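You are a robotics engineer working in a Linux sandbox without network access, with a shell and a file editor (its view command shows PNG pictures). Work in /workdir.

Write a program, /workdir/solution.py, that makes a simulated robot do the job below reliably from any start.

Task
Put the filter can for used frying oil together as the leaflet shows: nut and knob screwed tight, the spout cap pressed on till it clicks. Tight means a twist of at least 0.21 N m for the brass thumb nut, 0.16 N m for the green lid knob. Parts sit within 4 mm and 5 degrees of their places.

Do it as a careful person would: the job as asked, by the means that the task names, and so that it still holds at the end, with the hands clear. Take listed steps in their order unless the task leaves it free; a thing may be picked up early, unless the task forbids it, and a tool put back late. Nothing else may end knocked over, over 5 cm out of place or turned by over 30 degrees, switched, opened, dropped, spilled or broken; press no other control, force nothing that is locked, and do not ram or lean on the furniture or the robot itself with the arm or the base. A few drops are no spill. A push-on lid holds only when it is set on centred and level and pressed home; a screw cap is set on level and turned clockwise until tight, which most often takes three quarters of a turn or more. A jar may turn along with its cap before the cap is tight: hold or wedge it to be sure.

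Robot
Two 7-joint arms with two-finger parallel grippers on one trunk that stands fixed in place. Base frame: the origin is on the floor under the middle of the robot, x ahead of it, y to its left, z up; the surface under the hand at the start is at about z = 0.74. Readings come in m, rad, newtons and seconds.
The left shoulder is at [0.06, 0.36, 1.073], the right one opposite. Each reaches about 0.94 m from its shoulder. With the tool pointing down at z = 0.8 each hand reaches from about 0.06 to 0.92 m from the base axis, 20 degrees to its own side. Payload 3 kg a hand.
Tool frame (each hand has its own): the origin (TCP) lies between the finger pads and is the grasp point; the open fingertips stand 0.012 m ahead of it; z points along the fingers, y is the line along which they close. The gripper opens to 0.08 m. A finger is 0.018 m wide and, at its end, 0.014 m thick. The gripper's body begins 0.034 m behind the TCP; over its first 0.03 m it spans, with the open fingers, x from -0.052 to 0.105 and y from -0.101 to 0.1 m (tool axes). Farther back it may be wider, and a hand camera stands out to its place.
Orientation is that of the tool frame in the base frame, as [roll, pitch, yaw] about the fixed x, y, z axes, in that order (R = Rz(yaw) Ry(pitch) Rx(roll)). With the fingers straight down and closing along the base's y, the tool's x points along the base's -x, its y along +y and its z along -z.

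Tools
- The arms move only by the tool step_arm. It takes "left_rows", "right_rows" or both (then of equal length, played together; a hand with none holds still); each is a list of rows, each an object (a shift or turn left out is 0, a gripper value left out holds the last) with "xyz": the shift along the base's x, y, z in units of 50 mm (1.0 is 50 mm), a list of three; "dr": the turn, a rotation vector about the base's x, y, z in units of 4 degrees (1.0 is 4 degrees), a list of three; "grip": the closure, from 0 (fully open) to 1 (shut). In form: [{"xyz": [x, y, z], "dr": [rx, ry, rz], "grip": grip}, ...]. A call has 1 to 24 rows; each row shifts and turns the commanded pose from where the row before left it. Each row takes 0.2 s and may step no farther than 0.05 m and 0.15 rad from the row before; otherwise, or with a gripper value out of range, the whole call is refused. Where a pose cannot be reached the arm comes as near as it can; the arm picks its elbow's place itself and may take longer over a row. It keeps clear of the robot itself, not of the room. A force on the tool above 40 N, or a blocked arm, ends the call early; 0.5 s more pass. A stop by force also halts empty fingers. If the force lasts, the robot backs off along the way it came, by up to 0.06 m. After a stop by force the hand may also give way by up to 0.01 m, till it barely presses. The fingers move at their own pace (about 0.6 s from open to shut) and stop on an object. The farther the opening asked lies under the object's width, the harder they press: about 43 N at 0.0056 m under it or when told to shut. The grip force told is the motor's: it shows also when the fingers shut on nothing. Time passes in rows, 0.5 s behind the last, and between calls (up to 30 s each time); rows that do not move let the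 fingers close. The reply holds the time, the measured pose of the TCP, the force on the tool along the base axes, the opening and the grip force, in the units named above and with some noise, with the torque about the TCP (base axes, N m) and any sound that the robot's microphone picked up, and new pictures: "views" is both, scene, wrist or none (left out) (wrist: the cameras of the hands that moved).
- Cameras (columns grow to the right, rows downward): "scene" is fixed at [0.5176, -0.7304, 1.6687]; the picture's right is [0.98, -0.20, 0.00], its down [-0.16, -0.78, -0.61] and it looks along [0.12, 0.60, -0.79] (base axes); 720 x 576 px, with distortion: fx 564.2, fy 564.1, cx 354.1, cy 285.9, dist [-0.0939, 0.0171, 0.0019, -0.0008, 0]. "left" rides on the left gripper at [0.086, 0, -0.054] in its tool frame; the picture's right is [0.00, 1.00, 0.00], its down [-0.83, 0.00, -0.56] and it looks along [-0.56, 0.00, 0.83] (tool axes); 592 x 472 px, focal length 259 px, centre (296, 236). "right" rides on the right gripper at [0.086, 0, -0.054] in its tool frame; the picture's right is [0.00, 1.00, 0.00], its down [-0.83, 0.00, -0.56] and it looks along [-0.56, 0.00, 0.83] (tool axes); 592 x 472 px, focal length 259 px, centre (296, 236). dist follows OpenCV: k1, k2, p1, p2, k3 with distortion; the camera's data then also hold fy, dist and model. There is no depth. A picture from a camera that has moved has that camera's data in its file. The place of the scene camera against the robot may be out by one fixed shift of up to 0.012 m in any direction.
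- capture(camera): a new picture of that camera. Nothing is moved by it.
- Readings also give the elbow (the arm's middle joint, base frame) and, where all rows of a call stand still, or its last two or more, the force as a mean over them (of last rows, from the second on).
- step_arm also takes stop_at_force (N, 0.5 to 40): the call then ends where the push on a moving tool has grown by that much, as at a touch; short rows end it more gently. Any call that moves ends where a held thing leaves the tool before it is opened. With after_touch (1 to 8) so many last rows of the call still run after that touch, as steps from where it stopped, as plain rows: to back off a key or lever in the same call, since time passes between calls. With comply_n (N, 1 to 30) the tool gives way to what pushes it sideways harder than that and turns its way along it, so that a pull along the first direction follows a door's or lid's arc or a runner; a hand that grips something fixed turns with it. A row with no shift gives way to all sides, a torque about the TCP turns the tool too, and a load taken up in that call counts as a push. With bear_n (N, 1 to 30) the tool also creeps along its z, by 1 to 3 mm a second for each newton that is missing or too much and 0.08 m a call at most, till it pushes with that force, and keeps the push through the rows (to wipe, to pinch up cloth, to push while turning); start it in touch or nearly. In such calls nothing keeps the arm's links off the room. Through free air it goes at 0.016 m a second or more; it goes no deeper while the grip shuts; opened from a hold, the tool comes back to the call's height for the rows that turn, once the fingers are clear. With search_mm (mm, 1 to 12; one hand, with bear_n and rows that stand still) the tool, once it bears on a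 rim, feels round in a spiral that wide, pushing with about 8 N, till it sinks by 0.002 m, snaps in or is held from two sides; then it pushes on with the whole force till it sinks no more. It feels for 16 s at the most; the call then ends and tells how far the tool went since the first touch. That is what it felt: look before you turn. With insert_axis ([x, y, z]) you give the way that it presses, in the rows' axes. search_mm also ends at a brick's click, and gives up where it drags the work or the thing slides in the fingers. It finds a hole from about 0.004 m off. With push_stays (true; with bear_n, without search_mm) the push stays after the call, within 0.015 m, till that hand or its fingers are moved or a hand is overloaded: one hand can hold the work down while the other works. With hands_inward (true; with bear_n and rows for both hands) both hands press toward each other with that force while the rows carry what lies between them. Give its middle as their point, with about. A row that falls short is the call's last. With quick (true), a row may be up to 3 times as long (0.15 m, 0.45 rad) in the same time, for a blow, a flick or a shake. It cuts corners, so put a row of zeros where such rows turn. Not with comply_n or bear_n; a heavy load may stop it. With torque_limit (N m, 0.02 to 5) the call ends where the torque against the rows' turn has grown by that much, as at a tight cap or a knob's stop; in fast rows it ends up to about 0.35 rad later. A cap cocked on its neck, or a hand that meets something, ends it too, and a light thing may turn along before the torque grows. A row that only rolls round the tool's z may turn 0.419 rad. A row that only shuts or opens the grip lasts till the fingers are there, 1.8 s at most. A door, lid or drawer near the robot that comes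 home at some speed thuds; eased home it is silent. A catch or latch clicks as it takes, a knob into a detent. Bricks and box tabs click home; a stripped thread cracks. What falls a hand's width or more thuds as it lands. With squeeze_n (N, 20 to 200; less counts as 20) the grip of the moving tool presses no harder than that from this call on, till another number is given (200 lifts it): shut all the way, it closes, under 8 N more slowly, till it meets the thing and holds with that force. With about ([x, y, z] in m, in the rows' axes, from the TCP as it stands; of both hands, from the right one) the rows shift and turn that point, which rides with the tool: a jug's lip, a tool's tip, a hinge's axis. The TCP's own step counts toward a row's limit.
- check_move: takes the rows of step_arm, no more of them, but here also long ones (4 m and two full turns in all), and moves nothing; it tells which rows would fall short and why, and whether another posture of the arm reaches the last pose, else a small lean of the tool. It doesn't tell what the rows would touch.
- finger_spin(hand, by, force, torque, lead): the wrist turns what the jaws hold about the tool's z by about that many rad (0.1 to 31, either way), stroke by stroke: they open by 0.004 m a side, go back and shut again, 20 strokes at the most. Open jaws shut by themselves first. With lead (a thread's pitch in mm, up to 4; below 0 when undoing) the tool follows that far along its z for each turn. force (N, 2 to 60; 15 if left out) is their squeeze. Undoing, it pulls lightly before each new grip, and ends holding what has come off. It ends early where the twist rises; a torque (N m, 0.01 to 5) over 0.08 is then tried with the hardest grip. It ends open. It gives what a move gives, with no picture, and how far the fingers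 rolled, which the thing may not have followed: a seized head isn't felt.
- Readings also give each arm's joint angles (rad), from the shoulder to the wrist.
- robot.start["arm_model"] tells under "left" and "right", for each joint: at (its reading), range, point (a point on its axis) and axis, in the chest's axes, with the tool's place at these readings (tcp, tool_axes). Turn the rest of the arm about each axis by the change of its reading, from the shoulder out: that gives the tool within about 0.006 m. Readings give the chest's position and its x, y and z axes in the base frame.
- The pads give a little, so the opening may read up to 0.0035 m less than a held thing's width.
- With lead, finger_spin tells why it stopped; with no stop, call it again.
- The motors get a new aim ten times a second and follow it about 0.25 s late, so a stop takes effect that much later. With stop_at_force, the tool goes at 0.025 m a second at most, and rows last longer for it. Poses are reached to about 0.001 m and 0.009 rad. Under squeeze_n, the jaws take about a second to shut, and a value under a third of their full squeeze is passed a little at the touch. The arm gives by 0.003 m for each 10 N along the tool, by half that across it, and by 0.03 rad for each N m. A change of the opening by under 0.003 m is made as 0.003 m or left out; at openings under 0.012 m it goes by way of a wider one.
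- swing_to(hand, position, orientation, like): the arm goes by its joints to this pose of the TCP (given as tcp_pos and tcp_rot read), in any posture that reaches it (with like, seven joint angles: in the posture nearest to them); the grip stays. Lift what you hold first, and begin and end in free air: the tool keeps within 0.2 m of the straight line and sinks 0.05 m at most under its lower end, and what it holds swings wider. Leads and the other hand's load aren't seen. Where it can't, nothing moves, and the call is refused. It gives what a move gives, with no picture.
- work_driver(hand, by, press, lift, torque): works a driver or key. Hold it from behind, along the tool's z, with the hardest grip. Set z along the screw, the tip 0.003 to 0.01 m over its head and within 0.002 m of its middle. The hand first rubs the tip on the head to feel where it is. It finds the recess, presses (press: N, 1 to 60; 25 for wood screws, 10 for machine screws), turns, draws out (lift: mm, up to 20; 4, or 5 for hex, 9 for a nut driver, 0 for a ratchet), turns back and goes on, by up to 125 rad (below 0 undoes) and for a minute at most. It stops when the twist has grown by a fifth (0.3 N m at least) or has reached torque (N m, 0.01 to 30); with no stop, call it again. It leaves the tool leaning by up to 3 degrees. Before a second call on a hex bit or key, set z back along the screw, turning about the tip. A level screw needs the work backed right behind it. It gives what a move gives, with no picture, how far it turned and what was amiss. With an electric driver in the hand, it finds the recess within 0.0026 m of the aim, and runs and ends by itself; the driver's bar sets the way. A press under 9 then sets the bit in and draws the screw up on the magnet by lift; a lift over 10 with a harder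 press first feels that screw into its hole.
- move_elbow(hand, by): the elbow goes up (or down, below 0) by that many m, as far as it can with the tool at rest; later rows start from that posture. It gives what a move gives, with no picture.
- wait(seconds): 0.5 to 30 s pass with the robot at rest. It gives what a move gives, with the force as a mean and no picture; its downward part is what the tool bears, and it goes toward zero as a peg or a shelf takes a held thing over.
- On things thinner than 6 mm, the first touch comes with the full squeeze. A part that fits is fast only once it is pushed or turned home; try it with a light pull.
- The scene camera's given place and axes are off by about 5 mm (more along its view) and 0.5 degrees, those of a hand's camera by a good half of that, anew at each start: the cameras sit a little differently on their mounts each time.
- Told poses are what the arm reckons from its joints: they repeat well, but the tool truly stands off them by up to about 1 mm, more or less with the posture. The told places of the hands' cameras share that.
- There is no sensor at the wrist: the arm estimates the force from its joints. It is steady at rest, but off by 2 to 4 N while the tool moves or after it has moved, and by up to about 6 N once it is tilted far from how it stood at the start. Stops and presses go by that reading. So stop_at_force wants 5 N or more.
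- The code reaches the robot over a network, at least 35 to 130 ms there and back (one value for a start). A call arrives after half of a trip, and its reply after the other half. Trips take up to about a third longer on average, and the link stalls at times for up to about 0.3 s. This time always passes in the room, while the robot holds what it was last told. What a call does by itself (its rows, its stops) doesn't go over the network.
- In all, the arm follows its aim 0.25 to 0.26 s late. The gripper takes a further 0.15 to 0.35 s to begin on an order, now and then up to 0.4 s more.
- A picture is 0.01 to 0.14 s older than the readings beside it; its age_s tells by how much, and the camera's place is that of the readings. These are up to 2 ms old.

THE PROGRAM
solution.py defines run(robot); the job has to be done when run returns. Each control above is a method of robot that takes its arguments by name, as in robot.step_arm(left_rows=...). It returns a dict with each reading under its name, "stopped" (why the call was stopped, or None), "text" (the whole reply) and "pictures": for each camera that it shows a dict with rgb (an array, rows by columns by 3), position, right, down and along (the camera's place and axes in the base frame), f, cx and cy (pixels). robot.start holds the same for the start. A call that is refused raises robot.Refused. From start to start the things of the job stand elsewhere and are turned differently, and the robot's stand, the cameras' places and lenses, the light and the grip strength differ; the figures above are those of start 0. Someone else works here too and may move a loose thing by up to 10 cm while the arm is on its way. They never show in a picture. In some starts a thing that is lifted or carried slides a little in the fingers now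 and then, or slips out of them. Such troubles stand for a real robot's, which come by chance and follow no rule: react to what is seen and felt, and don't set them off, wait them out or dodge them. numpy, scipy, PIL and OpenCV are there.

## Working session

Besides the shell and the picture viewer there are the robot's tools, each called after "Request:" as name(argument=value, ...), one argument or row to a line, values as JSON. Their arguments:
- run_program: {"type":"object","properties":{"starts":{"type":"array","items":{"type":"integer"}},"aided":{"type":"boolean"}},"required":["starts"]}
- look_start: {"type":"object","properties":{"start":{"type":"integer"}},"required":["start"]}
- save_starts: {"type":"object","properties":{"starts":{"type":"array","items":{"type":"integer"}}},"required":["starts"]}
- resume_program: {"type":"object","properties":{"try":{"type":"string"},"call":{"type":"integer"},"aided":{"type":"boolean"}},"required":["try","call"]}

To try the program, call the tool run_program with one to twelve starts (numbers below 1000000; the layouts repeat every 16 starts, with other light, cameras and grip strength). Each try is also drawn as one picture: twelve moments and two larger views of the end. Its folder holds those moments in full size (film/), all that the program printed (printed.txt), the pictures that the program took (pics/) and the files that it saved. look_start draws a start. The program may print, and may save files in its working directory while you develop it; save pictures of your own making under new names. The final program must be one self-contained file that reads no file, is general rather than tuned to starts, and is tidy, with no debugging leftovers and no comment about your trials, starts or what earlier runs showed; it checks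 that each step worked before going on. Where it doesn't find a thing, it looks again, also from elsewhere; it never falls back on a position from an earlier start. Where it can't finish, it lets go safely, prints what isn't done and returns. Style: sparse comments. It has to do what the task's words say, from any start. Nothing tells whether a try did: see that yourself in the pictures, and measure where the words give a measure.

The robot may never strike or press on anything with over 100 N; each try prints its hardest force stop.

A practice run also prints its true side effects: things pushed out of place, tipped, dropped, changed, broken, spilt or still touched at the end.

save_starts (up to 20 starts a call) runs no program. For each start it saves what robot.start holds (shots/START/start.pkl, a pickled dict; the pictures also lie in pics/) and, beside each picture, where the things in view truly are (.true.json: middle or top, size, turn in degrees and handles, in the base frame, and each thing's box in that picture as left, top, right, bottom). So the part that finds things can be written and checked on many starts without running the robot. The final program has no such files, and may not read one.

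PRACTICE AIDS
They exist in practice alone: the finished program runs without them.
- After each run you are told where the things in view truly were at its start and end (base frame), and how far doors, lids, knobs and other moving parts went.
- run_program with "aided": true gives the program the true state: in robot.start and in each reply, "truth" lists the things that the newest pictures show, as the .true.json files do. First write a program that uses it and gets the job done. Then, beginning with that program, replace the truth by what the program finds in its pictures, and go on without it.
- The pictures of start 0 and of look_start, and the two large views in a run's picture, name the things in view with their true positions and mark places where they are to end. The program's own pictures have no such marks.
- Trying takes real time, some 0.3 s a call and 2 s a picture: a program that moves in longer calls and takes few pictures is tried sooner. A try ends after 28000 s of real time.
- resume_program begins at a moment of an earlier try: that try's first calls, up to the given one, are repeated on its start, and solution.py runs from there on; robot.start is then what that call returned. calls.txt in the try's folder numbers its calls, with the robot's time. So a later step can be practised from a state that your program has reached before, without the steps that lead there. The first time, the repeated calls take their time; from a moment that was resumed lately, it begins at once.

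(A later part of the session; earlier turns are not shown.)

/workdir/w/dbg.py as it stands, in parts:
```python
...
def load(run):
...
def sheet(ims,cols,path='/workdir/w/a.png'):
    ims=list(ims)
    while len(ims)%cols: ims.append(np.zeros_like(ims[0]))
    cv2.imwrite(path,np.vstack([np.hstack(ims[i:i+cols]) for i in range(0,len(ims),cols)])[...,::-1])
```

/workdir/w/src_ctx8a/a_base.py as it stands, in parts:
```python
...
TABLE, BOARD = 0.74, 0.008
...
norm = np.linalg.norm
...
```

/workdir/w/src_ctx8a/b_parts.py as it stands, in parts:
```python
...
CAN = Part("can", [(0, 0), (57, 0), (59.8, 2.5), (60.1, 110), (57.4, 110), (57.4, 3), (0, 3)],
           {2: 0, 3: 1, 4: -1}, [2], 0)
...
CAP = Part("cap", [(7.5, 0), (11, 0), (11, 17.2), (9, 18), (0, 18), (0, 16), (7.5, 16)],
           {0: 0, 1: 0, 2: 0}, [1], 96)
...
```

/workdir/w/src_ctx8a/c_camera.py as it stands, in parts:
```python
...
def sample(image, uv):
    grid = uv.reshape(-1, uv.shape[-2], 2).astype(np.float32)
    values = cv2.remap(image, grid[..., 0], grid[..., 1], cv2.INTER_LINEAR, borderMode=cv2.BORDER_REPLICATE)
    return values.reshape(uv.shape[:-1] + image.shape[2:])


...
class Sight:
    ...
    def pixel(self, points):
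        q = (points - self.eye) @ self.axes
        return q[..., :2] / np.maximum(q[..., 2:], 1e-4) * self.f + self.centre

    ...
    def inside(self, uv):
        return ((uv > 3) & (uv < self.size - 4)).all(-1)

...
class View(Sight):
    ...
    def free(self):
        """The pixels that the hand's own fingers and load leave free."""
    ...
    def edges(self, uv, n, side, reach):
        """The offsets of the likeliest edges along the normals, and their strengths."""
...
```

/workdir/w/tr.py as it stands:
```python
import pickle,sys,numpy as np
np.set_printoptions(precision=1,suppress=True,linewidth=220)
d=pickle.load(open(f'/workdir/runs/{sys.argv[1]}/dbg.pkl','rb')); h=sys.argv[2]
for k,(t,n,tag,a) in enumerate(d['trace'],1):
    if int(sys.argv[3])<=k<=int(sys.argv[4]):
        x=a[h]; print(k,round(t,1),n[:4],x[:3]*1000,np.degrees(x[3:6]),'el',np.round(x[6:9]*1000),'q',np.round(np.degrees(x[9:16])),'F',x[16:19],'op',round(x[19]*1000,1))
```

```bash
cd /workdir; cut -c1-230 runs/038_start34/dbg.txt | sed -n '/PICK KNOB/,$p' | grep -v "level\|spout\|load" | head -120
```

```text
[678 c324 v51 r722] PICK KNOB
[678 c324 v51 r724]   plan right lean -20 cost 13.6
[684 c325 v51 r728] STOP stopped in row 20 (left hand): the arm was blocked (forearm on something outside); the commanded pose is now the measured one
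[684 c325 v51 r728]   >> the left forearm leant on something, up to 12 N
[684 c325 v51 r728] !! Lost stopped in row 20 (left hand): the arm was blocked (forearm on something outside); the commanded pose is now the measured one ['use', 'park', 'travel', 'follow', '__init__'] op 25.2
[684 c325 v51 r728] SURVEY KNOB
[688 c326 v51 r730]   >> the left forearm leant on something, up to 8 N
[700 c333 v53 r739]   elbow left [  30.1  397.1 1396.2]
[722 c345 v57 r797]    0.71 lid err [-2.  -0.7  0.5] tilt 0.0/0 | cap err [-2.2 -0.3 -0.8] tilt 95.6/89 | knob err [-3.4 -2.6 -0.2] tilt 71.4/76
[722 c345 v57 r797] PICK KNOB
[722 c345 v57 r800]   plan right lean -15 cost 13.3
[771 c352 v59 r851]   loose err [-0.5  0.5 -3.5] tilt 80.9/76 q [0.43, 0.57]
[771 c352 v59 r856]   plan right lean -30 cost 15.9
[795 c355 v59 r866]   elbow right [ 202.1 -480.  1342. ]
[802 c358 v60 r870]   loose err [-0.5  1.1 -1.6] tilt 82.4/76 q [0.46, 0.39, 0.5]
[817 c371 v62 r881] PUT_IN RIGHT
[817 c371 v62 r881] PUT_DOWN RIGHT
[833 c375 v62 r897]   elbow right [ 269.  -282.  1312.1]
[837 c376 v62 r900] SET_DOWN RIGHT
[845 c380 v62 r905] PICK KNOB
[845 c380 v62 r905]   plan right lean 0 cost 1.5
[856 c385 v64 r956]   loose err [ 0.2 -1.1 -0.1] tilt 0.0/0 q [0.44, 0.47]
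[856 c385 v64 r956]   plan right lean 0 cost 1.5
[879 c389 v65 r966]   loose err [ 0.1 -1.4 -0.1] tilt 0.0/0 q [0.4, 0.49, 0.53]
[886 c395 v65 r969] !! Lost the fingers met something on their way to the knob ['fit_part', 'pick', 'close_in', '__init__'] op 30.7
[886 c395 v65 r969] SURVEY KNOB
[913 c407 v68 r984]   elbow left [  42.1  404.1 1395.8]
[929 c416 v71 r1037]    0.68 lid err [-2.1 -0.6  0.5] tilt 0.0/0 | cap err [-2.7 -0.8 -2. ] tilt 89.6/89 | knob err [-0.9 -0.1 -0. ] tilt 0.0/0
[929 c416 v71 r1037] PICK KNOB
[929 c416 v71 r1037]   plan right lean 0 cost 1.5
[977 c422 v72 r1060]   elbow right [ 239.8 -246.1 1321. ]
[978 c423 v73 r1079]   loose err [ 0.2 -1.3 -0.1] tilt 0.0/0 q [0.47, 0.43]
[978 c423 v73 r1079]   plan right lean 0 cost 1.5
[1002 c427 v74 r1090]   loose err [ 0.2 -1.5 -0.1] tilt 0.0/0 q [0.46, 0.43, 0.53]
[1017 c440 v76 r1101] PUT_IN RIGHT
[1037 c453 v77 r1118]   lowered to [-0.7  0.1  3. ] F [ 0.1 -0.4 -0.8]
[1130 c495 v77 r1212]   strokes L8@949.0 L8@949.4 L8@947.8 L16@947.4*8 s16@947.4 L16@945.9*23
[1130 c495 v77 r1212] CHECK_FITTED RIGHT KNOB
[1139 c499 v79 r1218]   FITTED knob [3.1 1.7 0. ] 0
[1139 c499 v79 r1218] PICK CAP
[1139 c499 v79 r1225] MAKE_ROOM CAP
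[1139 c499 v79 r1226]   shift None
[1139 c499 v79 r1226] !! Lost neither hand can take the cap ['plan', 'make_room', '__init__'] op 31.2
[1139 c499 v79 r1226] SURVEY CAP
[1188 c519 v85 r1264]    0.73 lid err [-1.6 -0.5  0.5] tilt 0.0/0 | cap err [-2.3 -0.3 -1.6] tilt 96.2/89
[1188 c519 v85 r1264] PICK CAP
[1188 c519 v85 r1271] MAKE_ROOM CAP
[1188 c519 v85 r1413]   shift [70.  0.  0.]
[1230 c524 v87 r1430] TAKE_HANDLE RIGHT
[1236 c527 v87 r1433]   elbow right [ 260.  -400.1 1328.1]
[1254 c539 v87 r1442]   clasp 13.8
[1261 c542 v87 r1452] !! Lost the can had to be moved for the cap ['pick', 'plan', '__init__'] op 13.8
[1261 c542 v87 r1452] SURVEY CAP
[1272 c546 v87 r1457]   MOVED can [0.669, -0.076, 0.795] -> [0.739, -0.076, 0.795] tilt 0 yaw -86.0 -83.0
[1287 c554 v90 r1464]   elbow left [  42.   394.1 1397. ]
[1303 c563 v93 r1489]    0.72 lid err [-1.3 -0.5  0.5] tilt 0.0/0 | cap err [-2.2  0.  -0.7] tilt 96.3/89
[1303 c563 v93 r1489] PICK CAP
[1303 c563 v93 r1495]   plan right lean 120 cost 35.7
[1350 c571 v95 r1514]   elbow left [  39.9  416.9 1393.9]
[1370 c579 v97 r1526]   loose err [-0.1 -1.6 -1.6] tilt 92.1/89 q [0.69, 0.55]
[1370 c579 v97 r1532] MAKE_ROOM CAP
[1370 c579 v97 r1533]   shift None
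[1370 c579 v97 r1533] !! Lost neither hand can take the cap ['plan', 'make_room', '__init__'] op 13.8
[1370 c579 v97 r1533] SURVEY CAP
[1407 c592 v100 r1550]   elbow left [  41.   400.1 1397.1]
[1423 c601 v103 r1573]    0.73 lid err [-1.5 -0.3  0.5] tilt 0.0/0 | cap err [-2.6 -0.9 -1.3] tilt 90.7/89
[1423 c601 v103 r1573] PICK CAP
[1423 c601 v103 r1579] MAKE_ROOM CAP
[1423 c601 v103 r1725]   shift [ 0. 60.  0.]
[1464 c606 v105 r1741] TAKE_HANDLE RIGHT
[1488 c620 v105 r1753]   clasp 13.8
[1495 c623 v105 r1764] !! Lost the can had to be moved for the cap ['pick', 'plan', '__init__'] op 13.8
[1495 c623 v105 r1764] SURVEY CAP
[1506 c627 v105 r1770]   MOVED can [0.739, -0.076, 0.795] -> [0.738, -0.017, 0.795] tilt 0 yaw -83.0 -81.0
[1536 c643 v111 r1794]    0.73 lid err [-0.2 -0.5  0.5] tilt 0.0/0 | cap err [-2.2 -0.1 -1.1] tilt 96.1/89
[1536 c643 v111 r1794] PICK CAP
[1536 c643 v111 r1800]   plan right lean 125 cost 37.0
[1574 c651 v113 r1816]   elbow left [  41.   424.  1393.1]
[1594 c659 v115 r1828]   loose err [-0.  -1.6 -1.3] tilt 91.2/89 q [0.65, 0.55]
[1594 c659 v115 r1835]   plan right lean 125 cost 37.0
[1614 c664 v116 r1843]   loose err [-0.1 -1.7 -1.1] tilt 93.1/89 q [0.7, 0.55, 0.51]
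[1629 c677 v118 r1853] PUT_IN RIGHT
[1629 c677 v118 r1853] PUT_DOWN RIGHT
[1642 c680 v118 r1868] SET_DOWN RIGHT
[1650 c684 v118 r1873] PICK CAP
[1650 c684 v118 r1874]   plan left lean -20 cost 2.3
[1677 c693 v119 r1887]   elbow left [ 185.1  183.1 1316.8]
[1678 c694 v120 r1890]   loose err [ 0.4 -0.4 -0.1] tilt 92.9/89 q [0.73, 0.74]
[1678 c694 v120 r1894]   plan right lean -40 cost 18.5
[1690 c695 v120 r1898] STOP stopped in row 23 (left hand): the arm was blocked; the commanded pose is now the measured one
[1690 c695 v120 r1898]   >> the left forearm leant on something, up to 84 N
[1690 c695 v120 r1898]   >> hardest press of base, trunk or arm so far: 81 N
[1690 c695 v120 r1898] !! Lost stopped in row 23 (left hand): the arm was blocked; the commanded pose is now the measured one ['use', 'park', 'travel', 'follow', '__init__'] op 21.3
[1690 c695 v120 r1898] SURVEY CAP
[1694 c696 v120 r1900]   >> hardest press of base, trunk or arm so far: 81 N
[1695 c697 v120 r1900]   >> hardest press of base, trunk or arm so far: 81 N
[1696 c698 v120 r1901]   >> hardest press of base, trunk or arm so far: 81 N
[1698 c699 v121 r1902]   >> hardest press of base, trunk or arm so far: 81 N
[1699 c700 v121 r1903]   >> hardest press of base, trunk or arm so far: 81 N
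[1700 c701 v121 r1904]   >> hardest press of base, trunk or arm so far: 81 N
[1703 c702 v122 r1905]   >> hardest press of base, trunk or arm so far: 81 N
[1705 c703 v122 r1906]   >> hardest press of base, trunk or arm so far: 81 N
[1705 c703 v122 r1906]   elbow left [  30.9  424.  1391.9]
[1706 c704 v122 r1907]   >> hardest press of base, trunk or arm so far: 81 N
[1707 c705 v122 r1907]   >> hardest press of base, trunk or arm so far: 81 N
[1711 c706 v123 r1909]   >> hardest press of base, trunk or arm so far: 81 N
[1712 c707 v123 r1910]   >> hardest press of base, trunk or arm so far: 81 N
[1712 c707 v123 r1910]   elbow left [  41.   431.9 1390.9]
[1716 c708 v123 r1912]   >> hardest press of base, trunk or arm so far: 81 N
[1718 c709 v123 r1912]   >> hardest press of base, trunk or arm so far: 81 N
[1719 c710 v123 r1913]   >> hardest press of base, trunk or arm so far: 81 N
[1721 c711 v124 r1914]   >> hardest press of base, trunk or arm so far: 81 N
[1722 c712 v124 r1915]   >> hardest press of base, trunk or arm so far: 81 N
[1723 c713 v124 r1915]   >> hardest press of base, trunk or arm so far: 81 N
[1726 c714 v125 r1917]   >> hardest press of base, trunk or arm so far: 81 N
[1728 c715 v125 r1917]   >> hardest press of base, trunk or arm so far: 81 N
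[1728 c716 v125 r1918]   >> hardest press of base, trunk or arm so far: 81 N
[1728 c716 v126 r1955]    0.71 lid err [-0.5 -0.6  0.5] tilt 0.0/0 | cap err [ 0.6 -1.1 -0.4] tilt 87.7/89
[1728 c716 v126 r1955] PICK CAP
[1728 c716 v126 r1964]   plan right lean 70 cost 22.1
```

View /workdir/runs/038_start47/film.png

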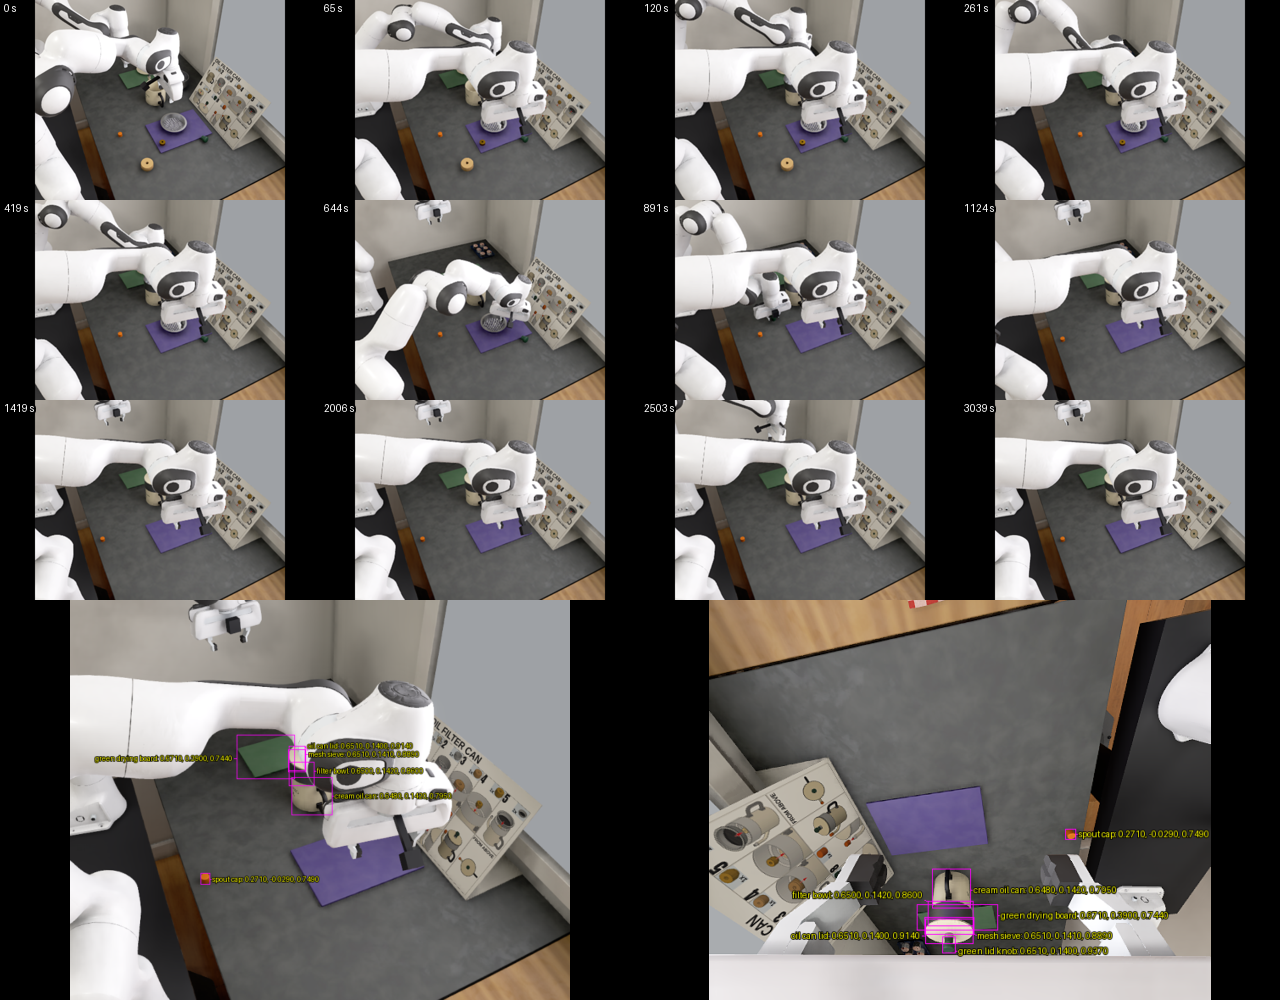

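View /workdir/runs/038_start34/film.png

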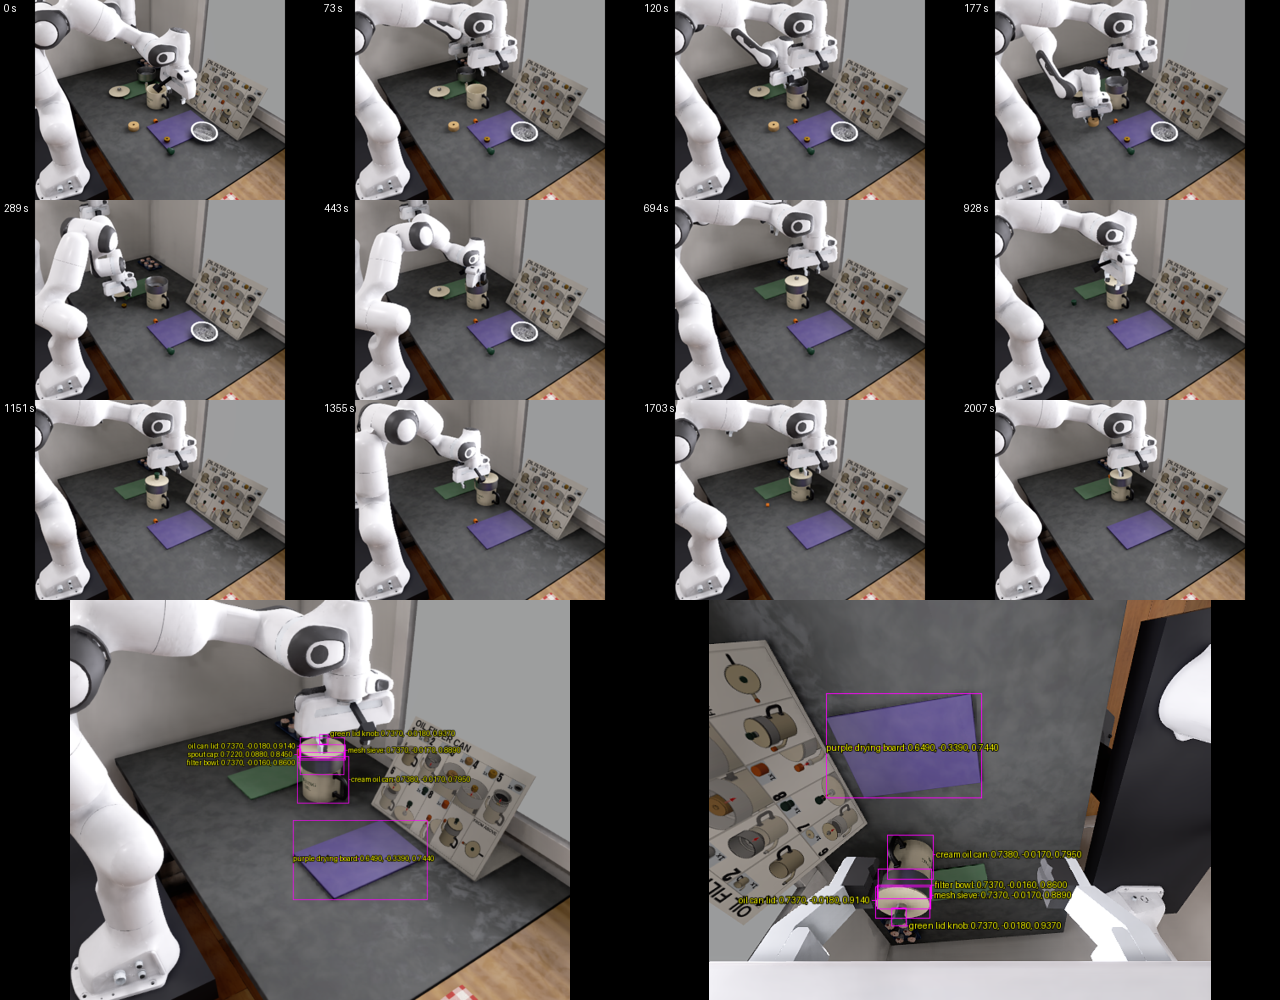

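```bash
cd /workdir && python w/tr.py 038_start34 left 320 333; python w/tr.py 038_start34 left 686 700; grep -l "leant\|hardest press" runs/0*/dbg.txt; for d in runs/03[128]_start*; do echo $d $(grep -o "elbow y max.*" $d/dbg.txt); done
```

```text
320 667.5 step [669.8 -73.5 966.9] [-179.4  -10.    29.5] el [ 260.  182. 1260.] q [  45.   41.  -10.   76.   -3.   60. -112.] F [-0.4 -1.3  1.2] op 42.1
321 672.2 step [ 650.2  -39.6 1047. ] [179.9  -0.1 120.1] el [ 236.  199. 1297.] q [ 50.  33. -21.  77.  12.  72. -32.] F [-0.1  0.4 -0.4] op 42.1
322 673.1 step [ 650.2  -39.6 1046.9] [179.9  -0.1 120.1] el [ 236.  199. 1296.] q [ 50.  33. -21.  77.  12.  72. -32.] F [-0.1  0.3 -0.3] op 42.1
323 677.1 step [ 635.8  -93.9 1046.9] [ 179.7   -0.1 -150.1] el [ 228.  157. 1267.] q [ 61.  41. -34.  68.  22.  77.  58.] F [ 1.4 -0.7  0.2] op 42.1
324 678.0 step [ 635.9  -93.8 1047. ] [ 179.7   -0.1 -150.2] el [ 228.  157. 1267.] q [ 61.  41. -34.  68.  22.  77.  58.] F [ 1.4 -0.7  0.1] op 42.1
325 684.2 step [ 519.4  419.6 1149.9] [-179.8    0.4  100. ] el [  44.  490. 1372.] q [ 54. -30. -51. 125. -23.  77. -68.] F [-0.4  0.  -0.7] op 42.1
326 688.4 step [ 560.6  240.  1100.4] [179.8 -14.1 179.9] el [ 148.  334. 1386.] q [ 52.   2. -40. 110.   4.  82.  11.] F [-0.2 -1.4  0. ] op 42.1
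327 689.7 step [ 560.7  239.9 1100.3] [179.8 -14.  179.9] el [ 148.  334. 1387.] q [ 52.   2. -40. 110.   4.  82.  11.] F [-0.1 -1.4  0.3] op 80.1
328 690.5 step [ 560.7  239.9 1100.3] [179.8 -14.  179.9] el [ 148.  334. 1387.] q [ 52.   2. -40. 110.   4.  82.  11.] F [-0.1 -1.4  0.3] op 80.1
329 692.9 step [ 699.5  239.7 1099.8] [ 179.9  -14.  -179.6] el [ 273.  264. 1301.] q [ 38.  34. -40.  72.  21.  96.  -0.] F [-0.7  0.9  0.1] op 80.1
330 694.3 step [ 699.3  239.7 1099.7] [ 179.9  -14.  -179.6] el [ 273.  264. 1301.] q [ 38.  34. -40.  72.  21.  96.  -0.] F [-0.7  1.1  0.3] op 40.0
331 695.2 step [ 699.3  239.7 1099.7] [ 179.9  -14.  -179.6] el [ 273.  264. 1301.] q [ 38.  34. -40.  72.  21.  96.  -0.] F [-0.7  1.1  0.3] op 40.0
332 698.4 step [ 450.   379.6 1099.7] [-180.   -14.   179.9] el [  34.  461. 1382.] q [ 44. -27. -41. 133. -16.  83.  12.] F [ 0.8 -0.1  0.2] op 40.0
333 699.9 move [ 450.1  379.2 1100.1] [-180.   -14.   179.9] el [  30.  397. 1396.] q [ 18. -21. -18. 133.  -6.  81.   3.] F [ 0.7 -0.7 -0.5] op 40.0
686 1657.8 step [ 519.9  419.4 1150.3] [180.    0.1  99.7] el [  41.  424. 1393.] q [ 30. -21. -33. 125. -12.  73. -78.] F [-0.2 -0.7  0.4] op 80.1
687 1658.7 step [ 519.8  419.4 1150.3] [180.    0.1  99.7] el [  41.  424. 1393.] q [ 30. -21. -33. 125. -12.  73. -78.] F [-0.3 -0.7  0.4] op 80.1
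688 1663.3 step [500.6   4.9 973.8] [179.8   0.1  90.3] el [ 161.  272. 1371.] q [ 45.  10.  -6. 122.   1.  49. -52.] F [1.2 2.3 0.5] op 80.1
689 1668.8 step [501.6   4.8 854.3] [179.8   0.   90.2] el [ 203.  225. 1334.] q [ 46.  22.  -7. 124.   5.  34. -54.] F [ 0.5 -1.4  1.1] op 80.1
690 1670.4 step [501.3   4.8 829.1] [179.8   0.   90.2] el [ 214.  216. 1323.] q [ 46.  26.  -7. 124.   5.  31. -55.] F [0.7 0.7 0.7] op 80.1
691 1671.3 step [501.2   4.8 829.2] [179.8   0.   90.2] el [ 213.  216. 1323.] q [ 46.  26.  -7. 124.   5.  31. -55.] F [0.7 0.6 0.5] op 80.1
692 1676.0 step [496.5  -2.9 828.8] [-179.7   -0.1 -150.4] el [ 174.  170. 1313.] q [ 69.  29. -29. 123.  26.  34.  52.] F [0.3 0.1 1.1] op 80.1
693 1677.1 move [496.7  -2.8 828.9] [-179.7   -0.1 -150.4] el [ 185.  183. 1317.] q [ 63.  28. -23. 123.  20.  32.  56.] F [ 0.2 -0.3 -0.3] op 80.1
694 1678.0 step [496.6  -2.9 828.9] [-179.7   -0.1 -150.4] el [ 185.  183. 1317.] q [ 63.  28. -23. 123.  20.  32.  56.] F [ 0.1 -0.3 -0.4] op 80.1
695 1690.1 step [ 515.7  342.2 1148.4] [179.6  -0.4 119.4] el [  58.  486. 1374.] q [ 60. -30. -48. 126. -23.  76. -39.] F [0.5 0.6 0.2] op 80.1
696 1693.9 step [ 559.9  240.3 1100. ] [ 179.9  -14.2 -179.9] el [ 147.  333. 1387.] q [ 58.   2. -46. 110.   4.  82.  10.] F [ 0.5 -0.2  0.9] op 80.1
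697 1694.7 step [ 559.8  240.3 1099.6] [ 179.9  -14.2 -179.9] el [ 147.  333. 1387.] q [ 58.   2. -46. 110.   4.  82.  10.] F [ 0.7 -0.6  0.8] op 80.1
698 1695.6 step [ 559.8  240.4 1099.7] [ 179.9  -14.2 -179.9] el [ 147.  333. 1387.] q [ 58.   2. -46. 110.   4.  82.  10.] F [ 0.6 -0.6  0.8] op 80.1
699 1698.0 step [ 700.1  239.7 1100.5] [-180.  -14. -180.] el [ 273.  257. 1298.] q [ 40.  35. -44.  72.  23.  96.  -2.] F [1.4 0.9 0.5] op 80.1
700 1699.4 step [ 700.   239.8 1100.6] [-180.  -14. -180.] el [ 273.  257. 1298.] q [ 40.  35. -44.  72.  23.  96.  -2.] F [1.3 1.  0.3] op 40.0
runs/022_start2/dbg.txt
runs/027_start0/dbg.txt
runs/030_start4/dbg.txt
runs/038_start34/dbg.txt
runs/031_start16 elbow y max 0.4249
runs/031_start17 elbow y max 0.4351
runs/031_start18 elbow y max 0.463
runs/031_start19 elbow y max 0.4151
runs/031_start21 elbow y max 0.496
runs/031_start23 elbow y max 0.4229
runs/031_start24 elbow y max 0.4269
runs/031_start25 elbow y max 0.4498
runs/031_start26 elbow y max 0.4248
runs/031_start28 elbow y max 0.436
runs/031_start29 elbow y max 0.47
runs/031_start31 elbow y max 0.4151
runs/032_start24 elbow y max 0.429
runs/032_start25 elbow y max 0.46
runs/032_start28 elbow y max 0.4221
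runs/032_start32 elbow y max 0.4099
runs/038_start33 elbow y max 0.4632
runs/038_start34 elbow y max 0.49
runs/038_start35 elbow y max 0.4249
runs/038_start36 elbow y max 0.4471
runs/038_start37 elbow y max 0.3871
runs/038_start38 elbow y max 0.4951
runs/038_start39 elbow y max 0.4469
runs/038_start42 elbow y max 0.3852
runs/038_start43 elbow y max 0.445
runs/038_start45 elbow y max 0.4849
runs/038_start46 elbow y max 0.455
runs/038_start47 elbow y max 0.4481
```

```bash
cd /workdir && grep -H "leant\|hardest press" runs/0{22,27,30}*/dbg.txt | cut -c1-170 | head -8; cat > w/el.py <<'E'
import pickle,sys,glob,numpy as np
np.set_printoptions(precision=0,suppress=True,linewidth=220)
for f in sorted(sum((glob.glob(f'/workdir/runs/{r}_start*/dbg.pkl') for r in sys.argv[2:]),[])):
    d=pickle.load(open(f,'rb')); last=None
    for k,(t,n,tag,a) in enumerate(d['trace'],1):
        x=a['left']
        if x[7]>float(sys.argv[1]) and (last is None or np.linalg.norm(x[:3]-last)>.03):
            print(f.split('/')[-2],k,tag,x[:3]*1000,'el',x[6:9]*1000,'q',np.degrees(x[9:13])); last=x[:3]
        elif x[7]<=float(sys.argv[1]): last=None
E
python w/el.py .44 031 032 038
```

```text
runs/022_start2/dbg.txt:[213 c107 v26]   >> the left forearm leant on something, up to 15 N
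runs/022_start2/dbg.txt:[216 c108 v26]   >> the left forearm leant on something, up to 5 N
runs/027_start0/dbg.txt:[1156 c614 v91 r965]   >> the right forearm leant on something, up to 33 N
runs/027_start0/dbg.txt:[1156 c614 v91 r965]   >> hardest press of base, trunk or arm so far: 31 N
runs/027_start0/dbg.txt:[1157 c615 v91 r967]   >> the right forearm leant on something, up to 45 N
runs/027_start0/dbg.txt:[1157 c615 v91 r967]   >> hardest press of base, trunk or arm so far: 44 N
runs/027_start0/dbg.txt:[1160 c616 v91 r970]   >> the right forearm leant on something, up to 7 N
runs/027_start0/dbg.txt:[1160 c616 v91 r970]   >> hardest press of base, trunk or arm so far: 44 N
031_start18 68 survey cartridge [ 450.  380. 1100.] el [  31.  447. 1387.] q [ 39. -26. -37. 133.]
031_start18 72 survey cartridge [ 521.  419. 1150.] el [  43.  455. 1385.] q [ 43. -25. -44. 125.]
031_start18 392 pick knob [ 520.  420. 1150.] el [  41.  442. 1388.] q [ 38. -23. -40. 125.]
031_start18 572 pick cap [ 520.  420. 1150.] el [  43.  463. 1383.] q [ 46. -26. -46. 125.]
031_start21 963 pick cap [ 519.  421. 1150.] el [  44.  496. 1370.] q [ 55. -31. -52. 125.]
031_start25 165 pick nut [ 520.  419. 1150.] el [  41.  450. 1386.] q [ 41. -24. -42. 125.]
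031_start25 198 survey nut [ 520.  420. 1150.] el [  42.  444. 1388.] q [ 39. -23. -41. 125.]
031_start25 415 survey nut [ 450.  379. 1100.] el [  31.  442. 1388.] q [ 37. -25. -35. 133.]
031_start25 418 survey nut [ 520.  420. 1150.] el [  40.  448. 1387.] q [ 40. -24. -41. 125.]
031_start29 511 pick cap [ 520.  420. 1149.] el [  43.  470. 1380.] q [ 48. -27. -47. 125.]
032_start25 53 survey bowl [ 520.  419. 1150.] el [  42.  445. 1388.] q [ 40. -23. -41. 125.]
032_start25 729 pick cap [ 521.  420. 1150.] el [  41.  442. 1389.] q [ 38. -23. -40. 125.]
032_start25 786 pick cap [ 520.  420. 1150.] el [  42.  460. 1384.] q [ 45. -25. -45. 125.]
038_start33 100 pick nut [ 519.  421. 1150.] el [  42.  454. 1385.] q [ 43. -25. -43. 125.]
038_start33 292 pick knob [ 520.  420. 1150.] el [  42.  463. 1383.] q [ 46. -26. -45. 125.]
038_start34 101 pick nut [ 520.  420. 1150.] el [  42.  443. 1388.] q [ 39. -23. -40. 125.]
038_start34 325 pick knob [ 519.  420. 1150.] el [  44.  490. 1372.] q [ 54. -30. -51. 125.]
038_start34 332 survey knob [ 450.  380. 1100.] el [  34.  461. 1382.] q [ 44. -27. -41. 133.]
038_start34 650 pick cap [ 520.  420. 1150.] el [  43.  476. 1378.] q [ 50. -28. -48. 125.]
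038_start34 695 pick cap [ 516.  342. 1148.] el [  58.  486. 1374.] q [ 60. -30. -48. 126.]
038_start34 702 survey cap [ 450.  380. 1100.] el [  36.  478. 1377.] q [ 49. -29. -45. 133.]
038_start34 706 survey cap [ 521.  420. 1151.] el [  41.  452. 1386.] q [ 42. -24. -43. 125.]
038_start36 589 reach_screw knob [ 520.  420. 1150.] el [  41.  447. 1387.] q [ 40. -24. -41. 125.]
038_start38 149 pick nut [ 521.  420. 1149.] el [  42.  446. 1388.] q [ 40. -23. -41. 125.]
038_start38 356 pick knob [ 520.  419. 1150.] el [  46.  495. 1370.] q [ 55. -31. -52. 124.]
038_start38 524 centre_lid knob [ 520.  420. 1150.] el [  41.  457. 1384.] q [ 44. -25. -44. 125.]
038_start39 538 reach_screw knob [ 520.  421. 1150.] el [  41.  447. 1387.] q [ 40. -24. -41. 125.]
038_start43 634 centre_lid knob [ 520.  420. 1149.] el [  42.  445. 1388.] q [ 40. -23. -41. 125.]
038_start45 336 pick knob [ 519.  421. 1150.] el [  42.  469. 1380.] q [ 47. -27. -47. 125.]
038_start45 431 pick cap [ 520.  420. 1149.] el [  41.  464. 1382.] q [ 46. -26. -46. 125.]
038_start45 609 centre_lid knob [ 520.  421. 1150.] el [  45.  485. 1375.] q [-127.   29.  129.  124.]
038_start46 149 pick nut [ 521.  419. 1150.] el [  43.  455. 1385.] q [ 43. -25. -44. 125.]
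038_start46 424 pick cap [ 519.  420. 1150.] el [  42.  448. 1387.] q [ 41. -24. -42. 125.]
038_start47 147 survey nut [ 450.  380. 1100.] el [  32.  443. 1388.] q [ 38. -25. -36. 133.]
038_start47 151 survey nut [ 520.  420. 1150.] el [  42.  448. 1387.] q [ 41. -24. -42. 125.]
```

```bash
cd /workdir && cat w/dbg.py; cat > w/edges.py <<'E'
from dbg import *
import sys
G=np.stack(np.meshgrid(np.arange(1.2,.1,-.004),np.arange(.9,-.8,-.004),[TABLE],indexing='ij'),-1)[:,:,0]
tiles=[]
for run in sys.argv[1:]:
    V,d=load(run); acc=0; n=0
    for v in V[:6]:
        uv=v.pixel(G); k=((sample(v.free.astype(np.float32),uv)>.99)&v.inside(uv)&(((G-v.eye)@v.axes[:,2])>.05))[...,None]
        acc=acc+sample(v.smooth,uv)*k; n=n+k
    im=np.uint8(np.clip(acc/np.maximum(n,1)*1.5,0,255)).copy()
    for y in (.5,.6,.7,-.6): cv2.line(im,(int((.9-y)/.004),0),(int((.9-y)/.004),15),(255,0,0),1);cv2.line(im,(int((.9-y)/.004),130),(int((.9-y)/.004),200),(255,0,0),1)
    for x in (.2,.3,.4): cv2.line(im,(150,int((1.2-x)/.004)),(300,int((1.2-x)/.004)),(0,255,0),1)
    cv2.putText(im,run,(120,20),0,.5,(255,255,0),1); tiles.append(im)
while len(tiles)%4: tiles.append(tiles[0]*0)
cv2.imwrite('/workdir/w/edges.png',np.vstack([np.hstack(tiles[k:k+4]) for k in range(0,len(tiles),4)])[...,::-1])
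E
cd w && python edges.py 032_start32 038_start33 038_start34 038_start35 038_start36 038_start37 038_start38 038_start39 032_start24 032_start25 038_start42 038_start43 032_start28 038_start45 038_start46 038_start47
```

```text
from off import *
import os
PARTS={p.name:p for p in STEPS+[CAN,SPOUT]}
def load(run):
    d=pickle.load(open(f'/workdir/runs/{run}/dbg.pkl','rb'))
    files=[f for f in sorted(glob.glob(f'/workdir/runs/{run}/pics/*.png'),key=lambda f:int(os.path.basename(f).split('_')[0])) if not os.path.basename(f).startswith('000')]
    if len(files)==len(d['log'])+1: files=files[1:]
    assert len(files)>=len(d['log']),(len(files),len(d['log']))
    files=files[:len(d['log'])]
    cams={}
    class L:
        def __len__(s): return len(files)
        def __getitem__(s,i):
            e=d['log'][i]; rgb=cv2.imread(files[i])[...,::-1].copy(); h=e['hand']
            if h not in cams:
                cams[h]=Camera(dict(f=e['f'],cx=e['centre'][0]+.5,cy=e['centre'][1]+.5,rgb=rgb)); cams[h].shift,cams[h].grey=d['cams'][h]
            ld=e['load'] and Load(PARTS[e['load'][0]],Pose(*e['load'][1]),Pose(*e['load'][2]))
            v=View(rgb,cams[h],e['p'],e['R'],e['opening'],ld); v.rgb=rgb; v.e=e
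            sc=Scene(); sc.boards,sc.leaflet,sc.spout=d['boards'],d['leaflet'],e['spout']; sc.poses={PARTS[k]:Pose(*p) for k,p in e['poses'].items()}; sc.fitted=[PARTS[k] for k in e['fitted']]; v.scene=sc
            return v
    return L(),d
def sheet(ims,cols,path='/workdir/w/a.png'):
    ims=list(ims)
    while len(ims)%cols: ims.append(np.zeros_like(ims[0]))
    cv2.imwrite(path,np.vstack([np.hstack(ims[i:i+cols]) for i in range(0,len(ims),cols)])[...,::-1])Traceback (most recent call last):
  File "/workdir/w/edges.py", line 7, in <module>
    for v in V[:6]:
             ~^^^^
  File "/workdir/w/dbg.py", line 14, in __getitem__
    e=d['log'][i]; rgb=cv2.imread(files[i])[...,::-1].copy(); h=e['hand']
                       ~~~~~~~~~~^^^^^^^^^^
cv2.error: OpenCV(4.12.0) :-1: error: (-5:Bad argument) in function 'imread'
> Overload resolution failed:
>  - Expected 'filename' to be a str or path-like object
>  - Expected 'filename' to be a str or path-like object
>  - Expected 'filename' to be a str or path-like object
```

View /workdir/w/edges.png

```text
The path /workdir/w/edges.png does not exist. Please provide a valid path.
```

```bash
cd /workdir/w && sed -i 's/for v in V\[:6\]:/for v in (V[i] for i in range(6)):/' edges.py && python edges.py 032_start32 038_start33 038_start34 038_start35 038_start36 038_start37 038_start38 038_start39 032_start24 032_start25 038_start42 038_start43 032_start28 038_start45 038_start46 038_start47
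```

```text
(no output)
```

View /workdir/w/edges.png

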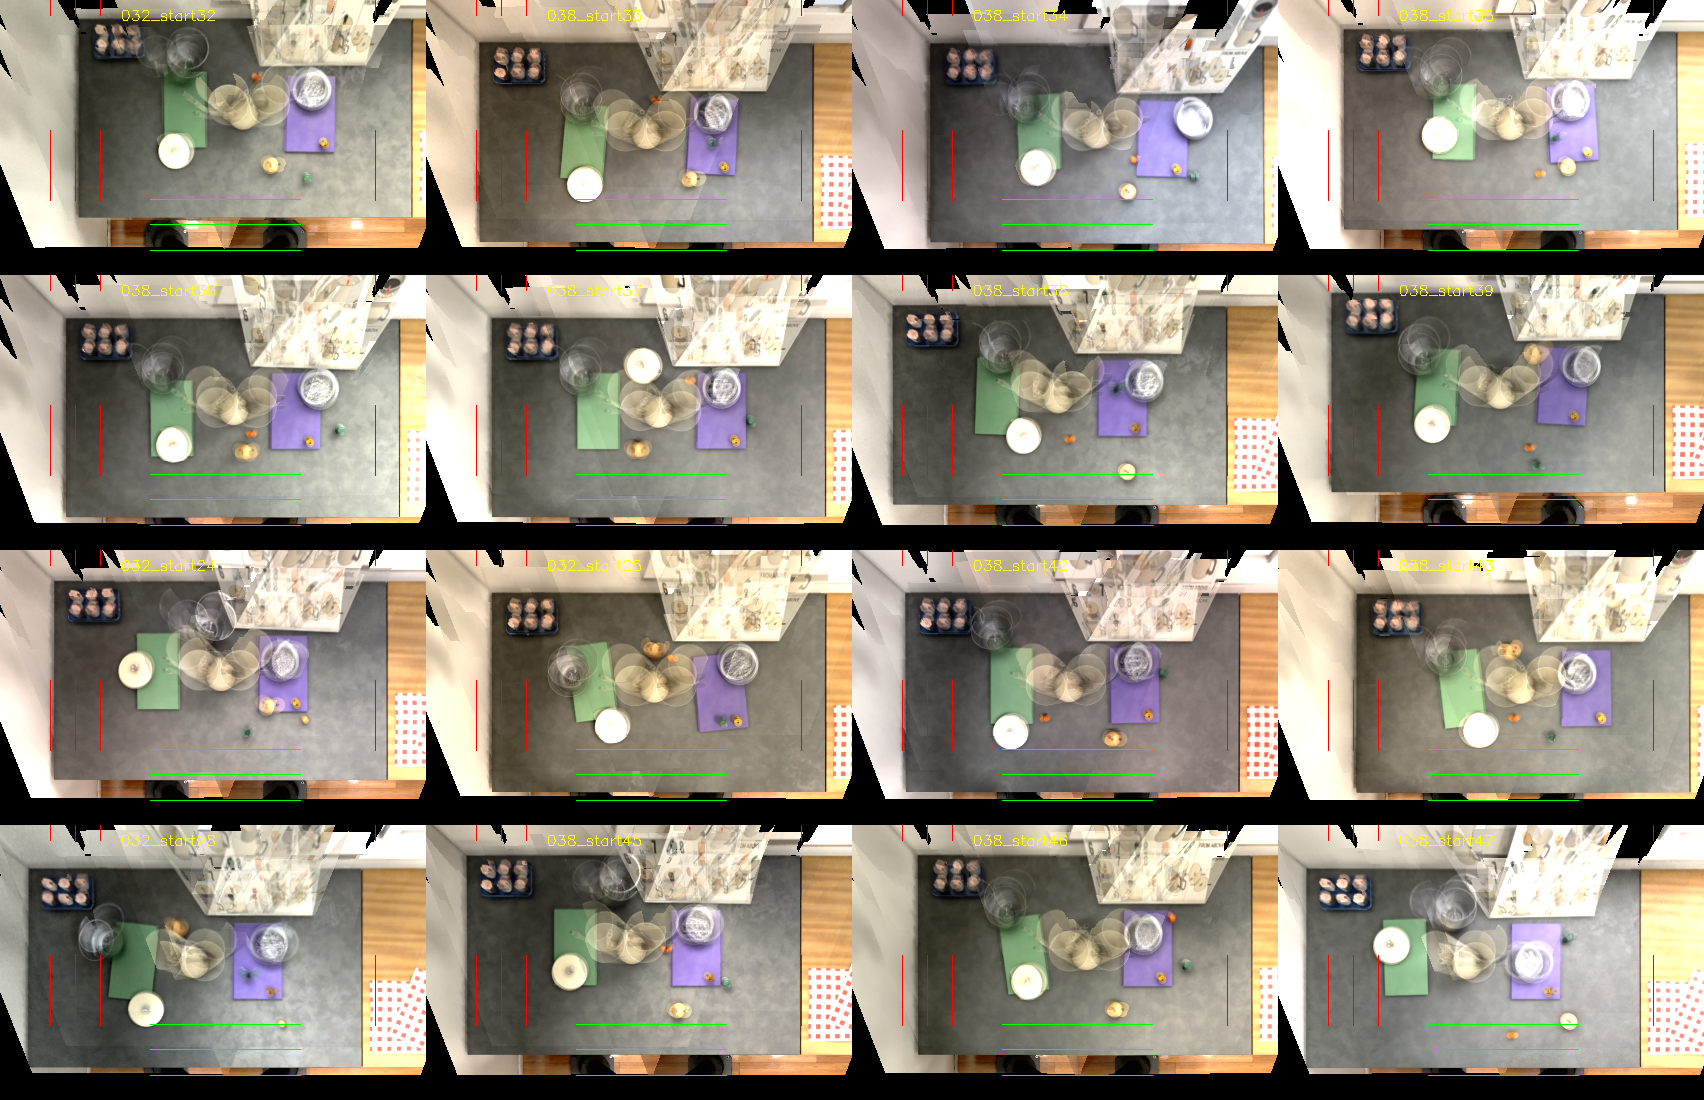

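```bash
cd /workdir/w && cat > t11.py <<'E'
from dbg import *
V,d=load('038_start34')
sheet([V[i].rgb for i in (95,96,115,116,118,119)],3)
v=V[85]; sc=v.scene; print(sc.poses[CAP], sc.boards, sc.poses[CAN])
E
python t11.py
```

```text
Pose(foot=array([ 0.56, -0.22,  0.75]), axis=array([-0.16, -0.98, -0.11])) [array([[ 0.79, -0.44],
       [ 0.49, -0.44],
       [ 0.5 , -0.23],
       [ 0.8 , -0.24]]), array([[0.53, 0.07],
       [0.52, 0.24],
       [0.82, 0.24],
       [0.82, 0.07]])] Pose(foot=array([ 0.67, -0.07,  0.74]), axis=array([0., 0., 1.]))
```

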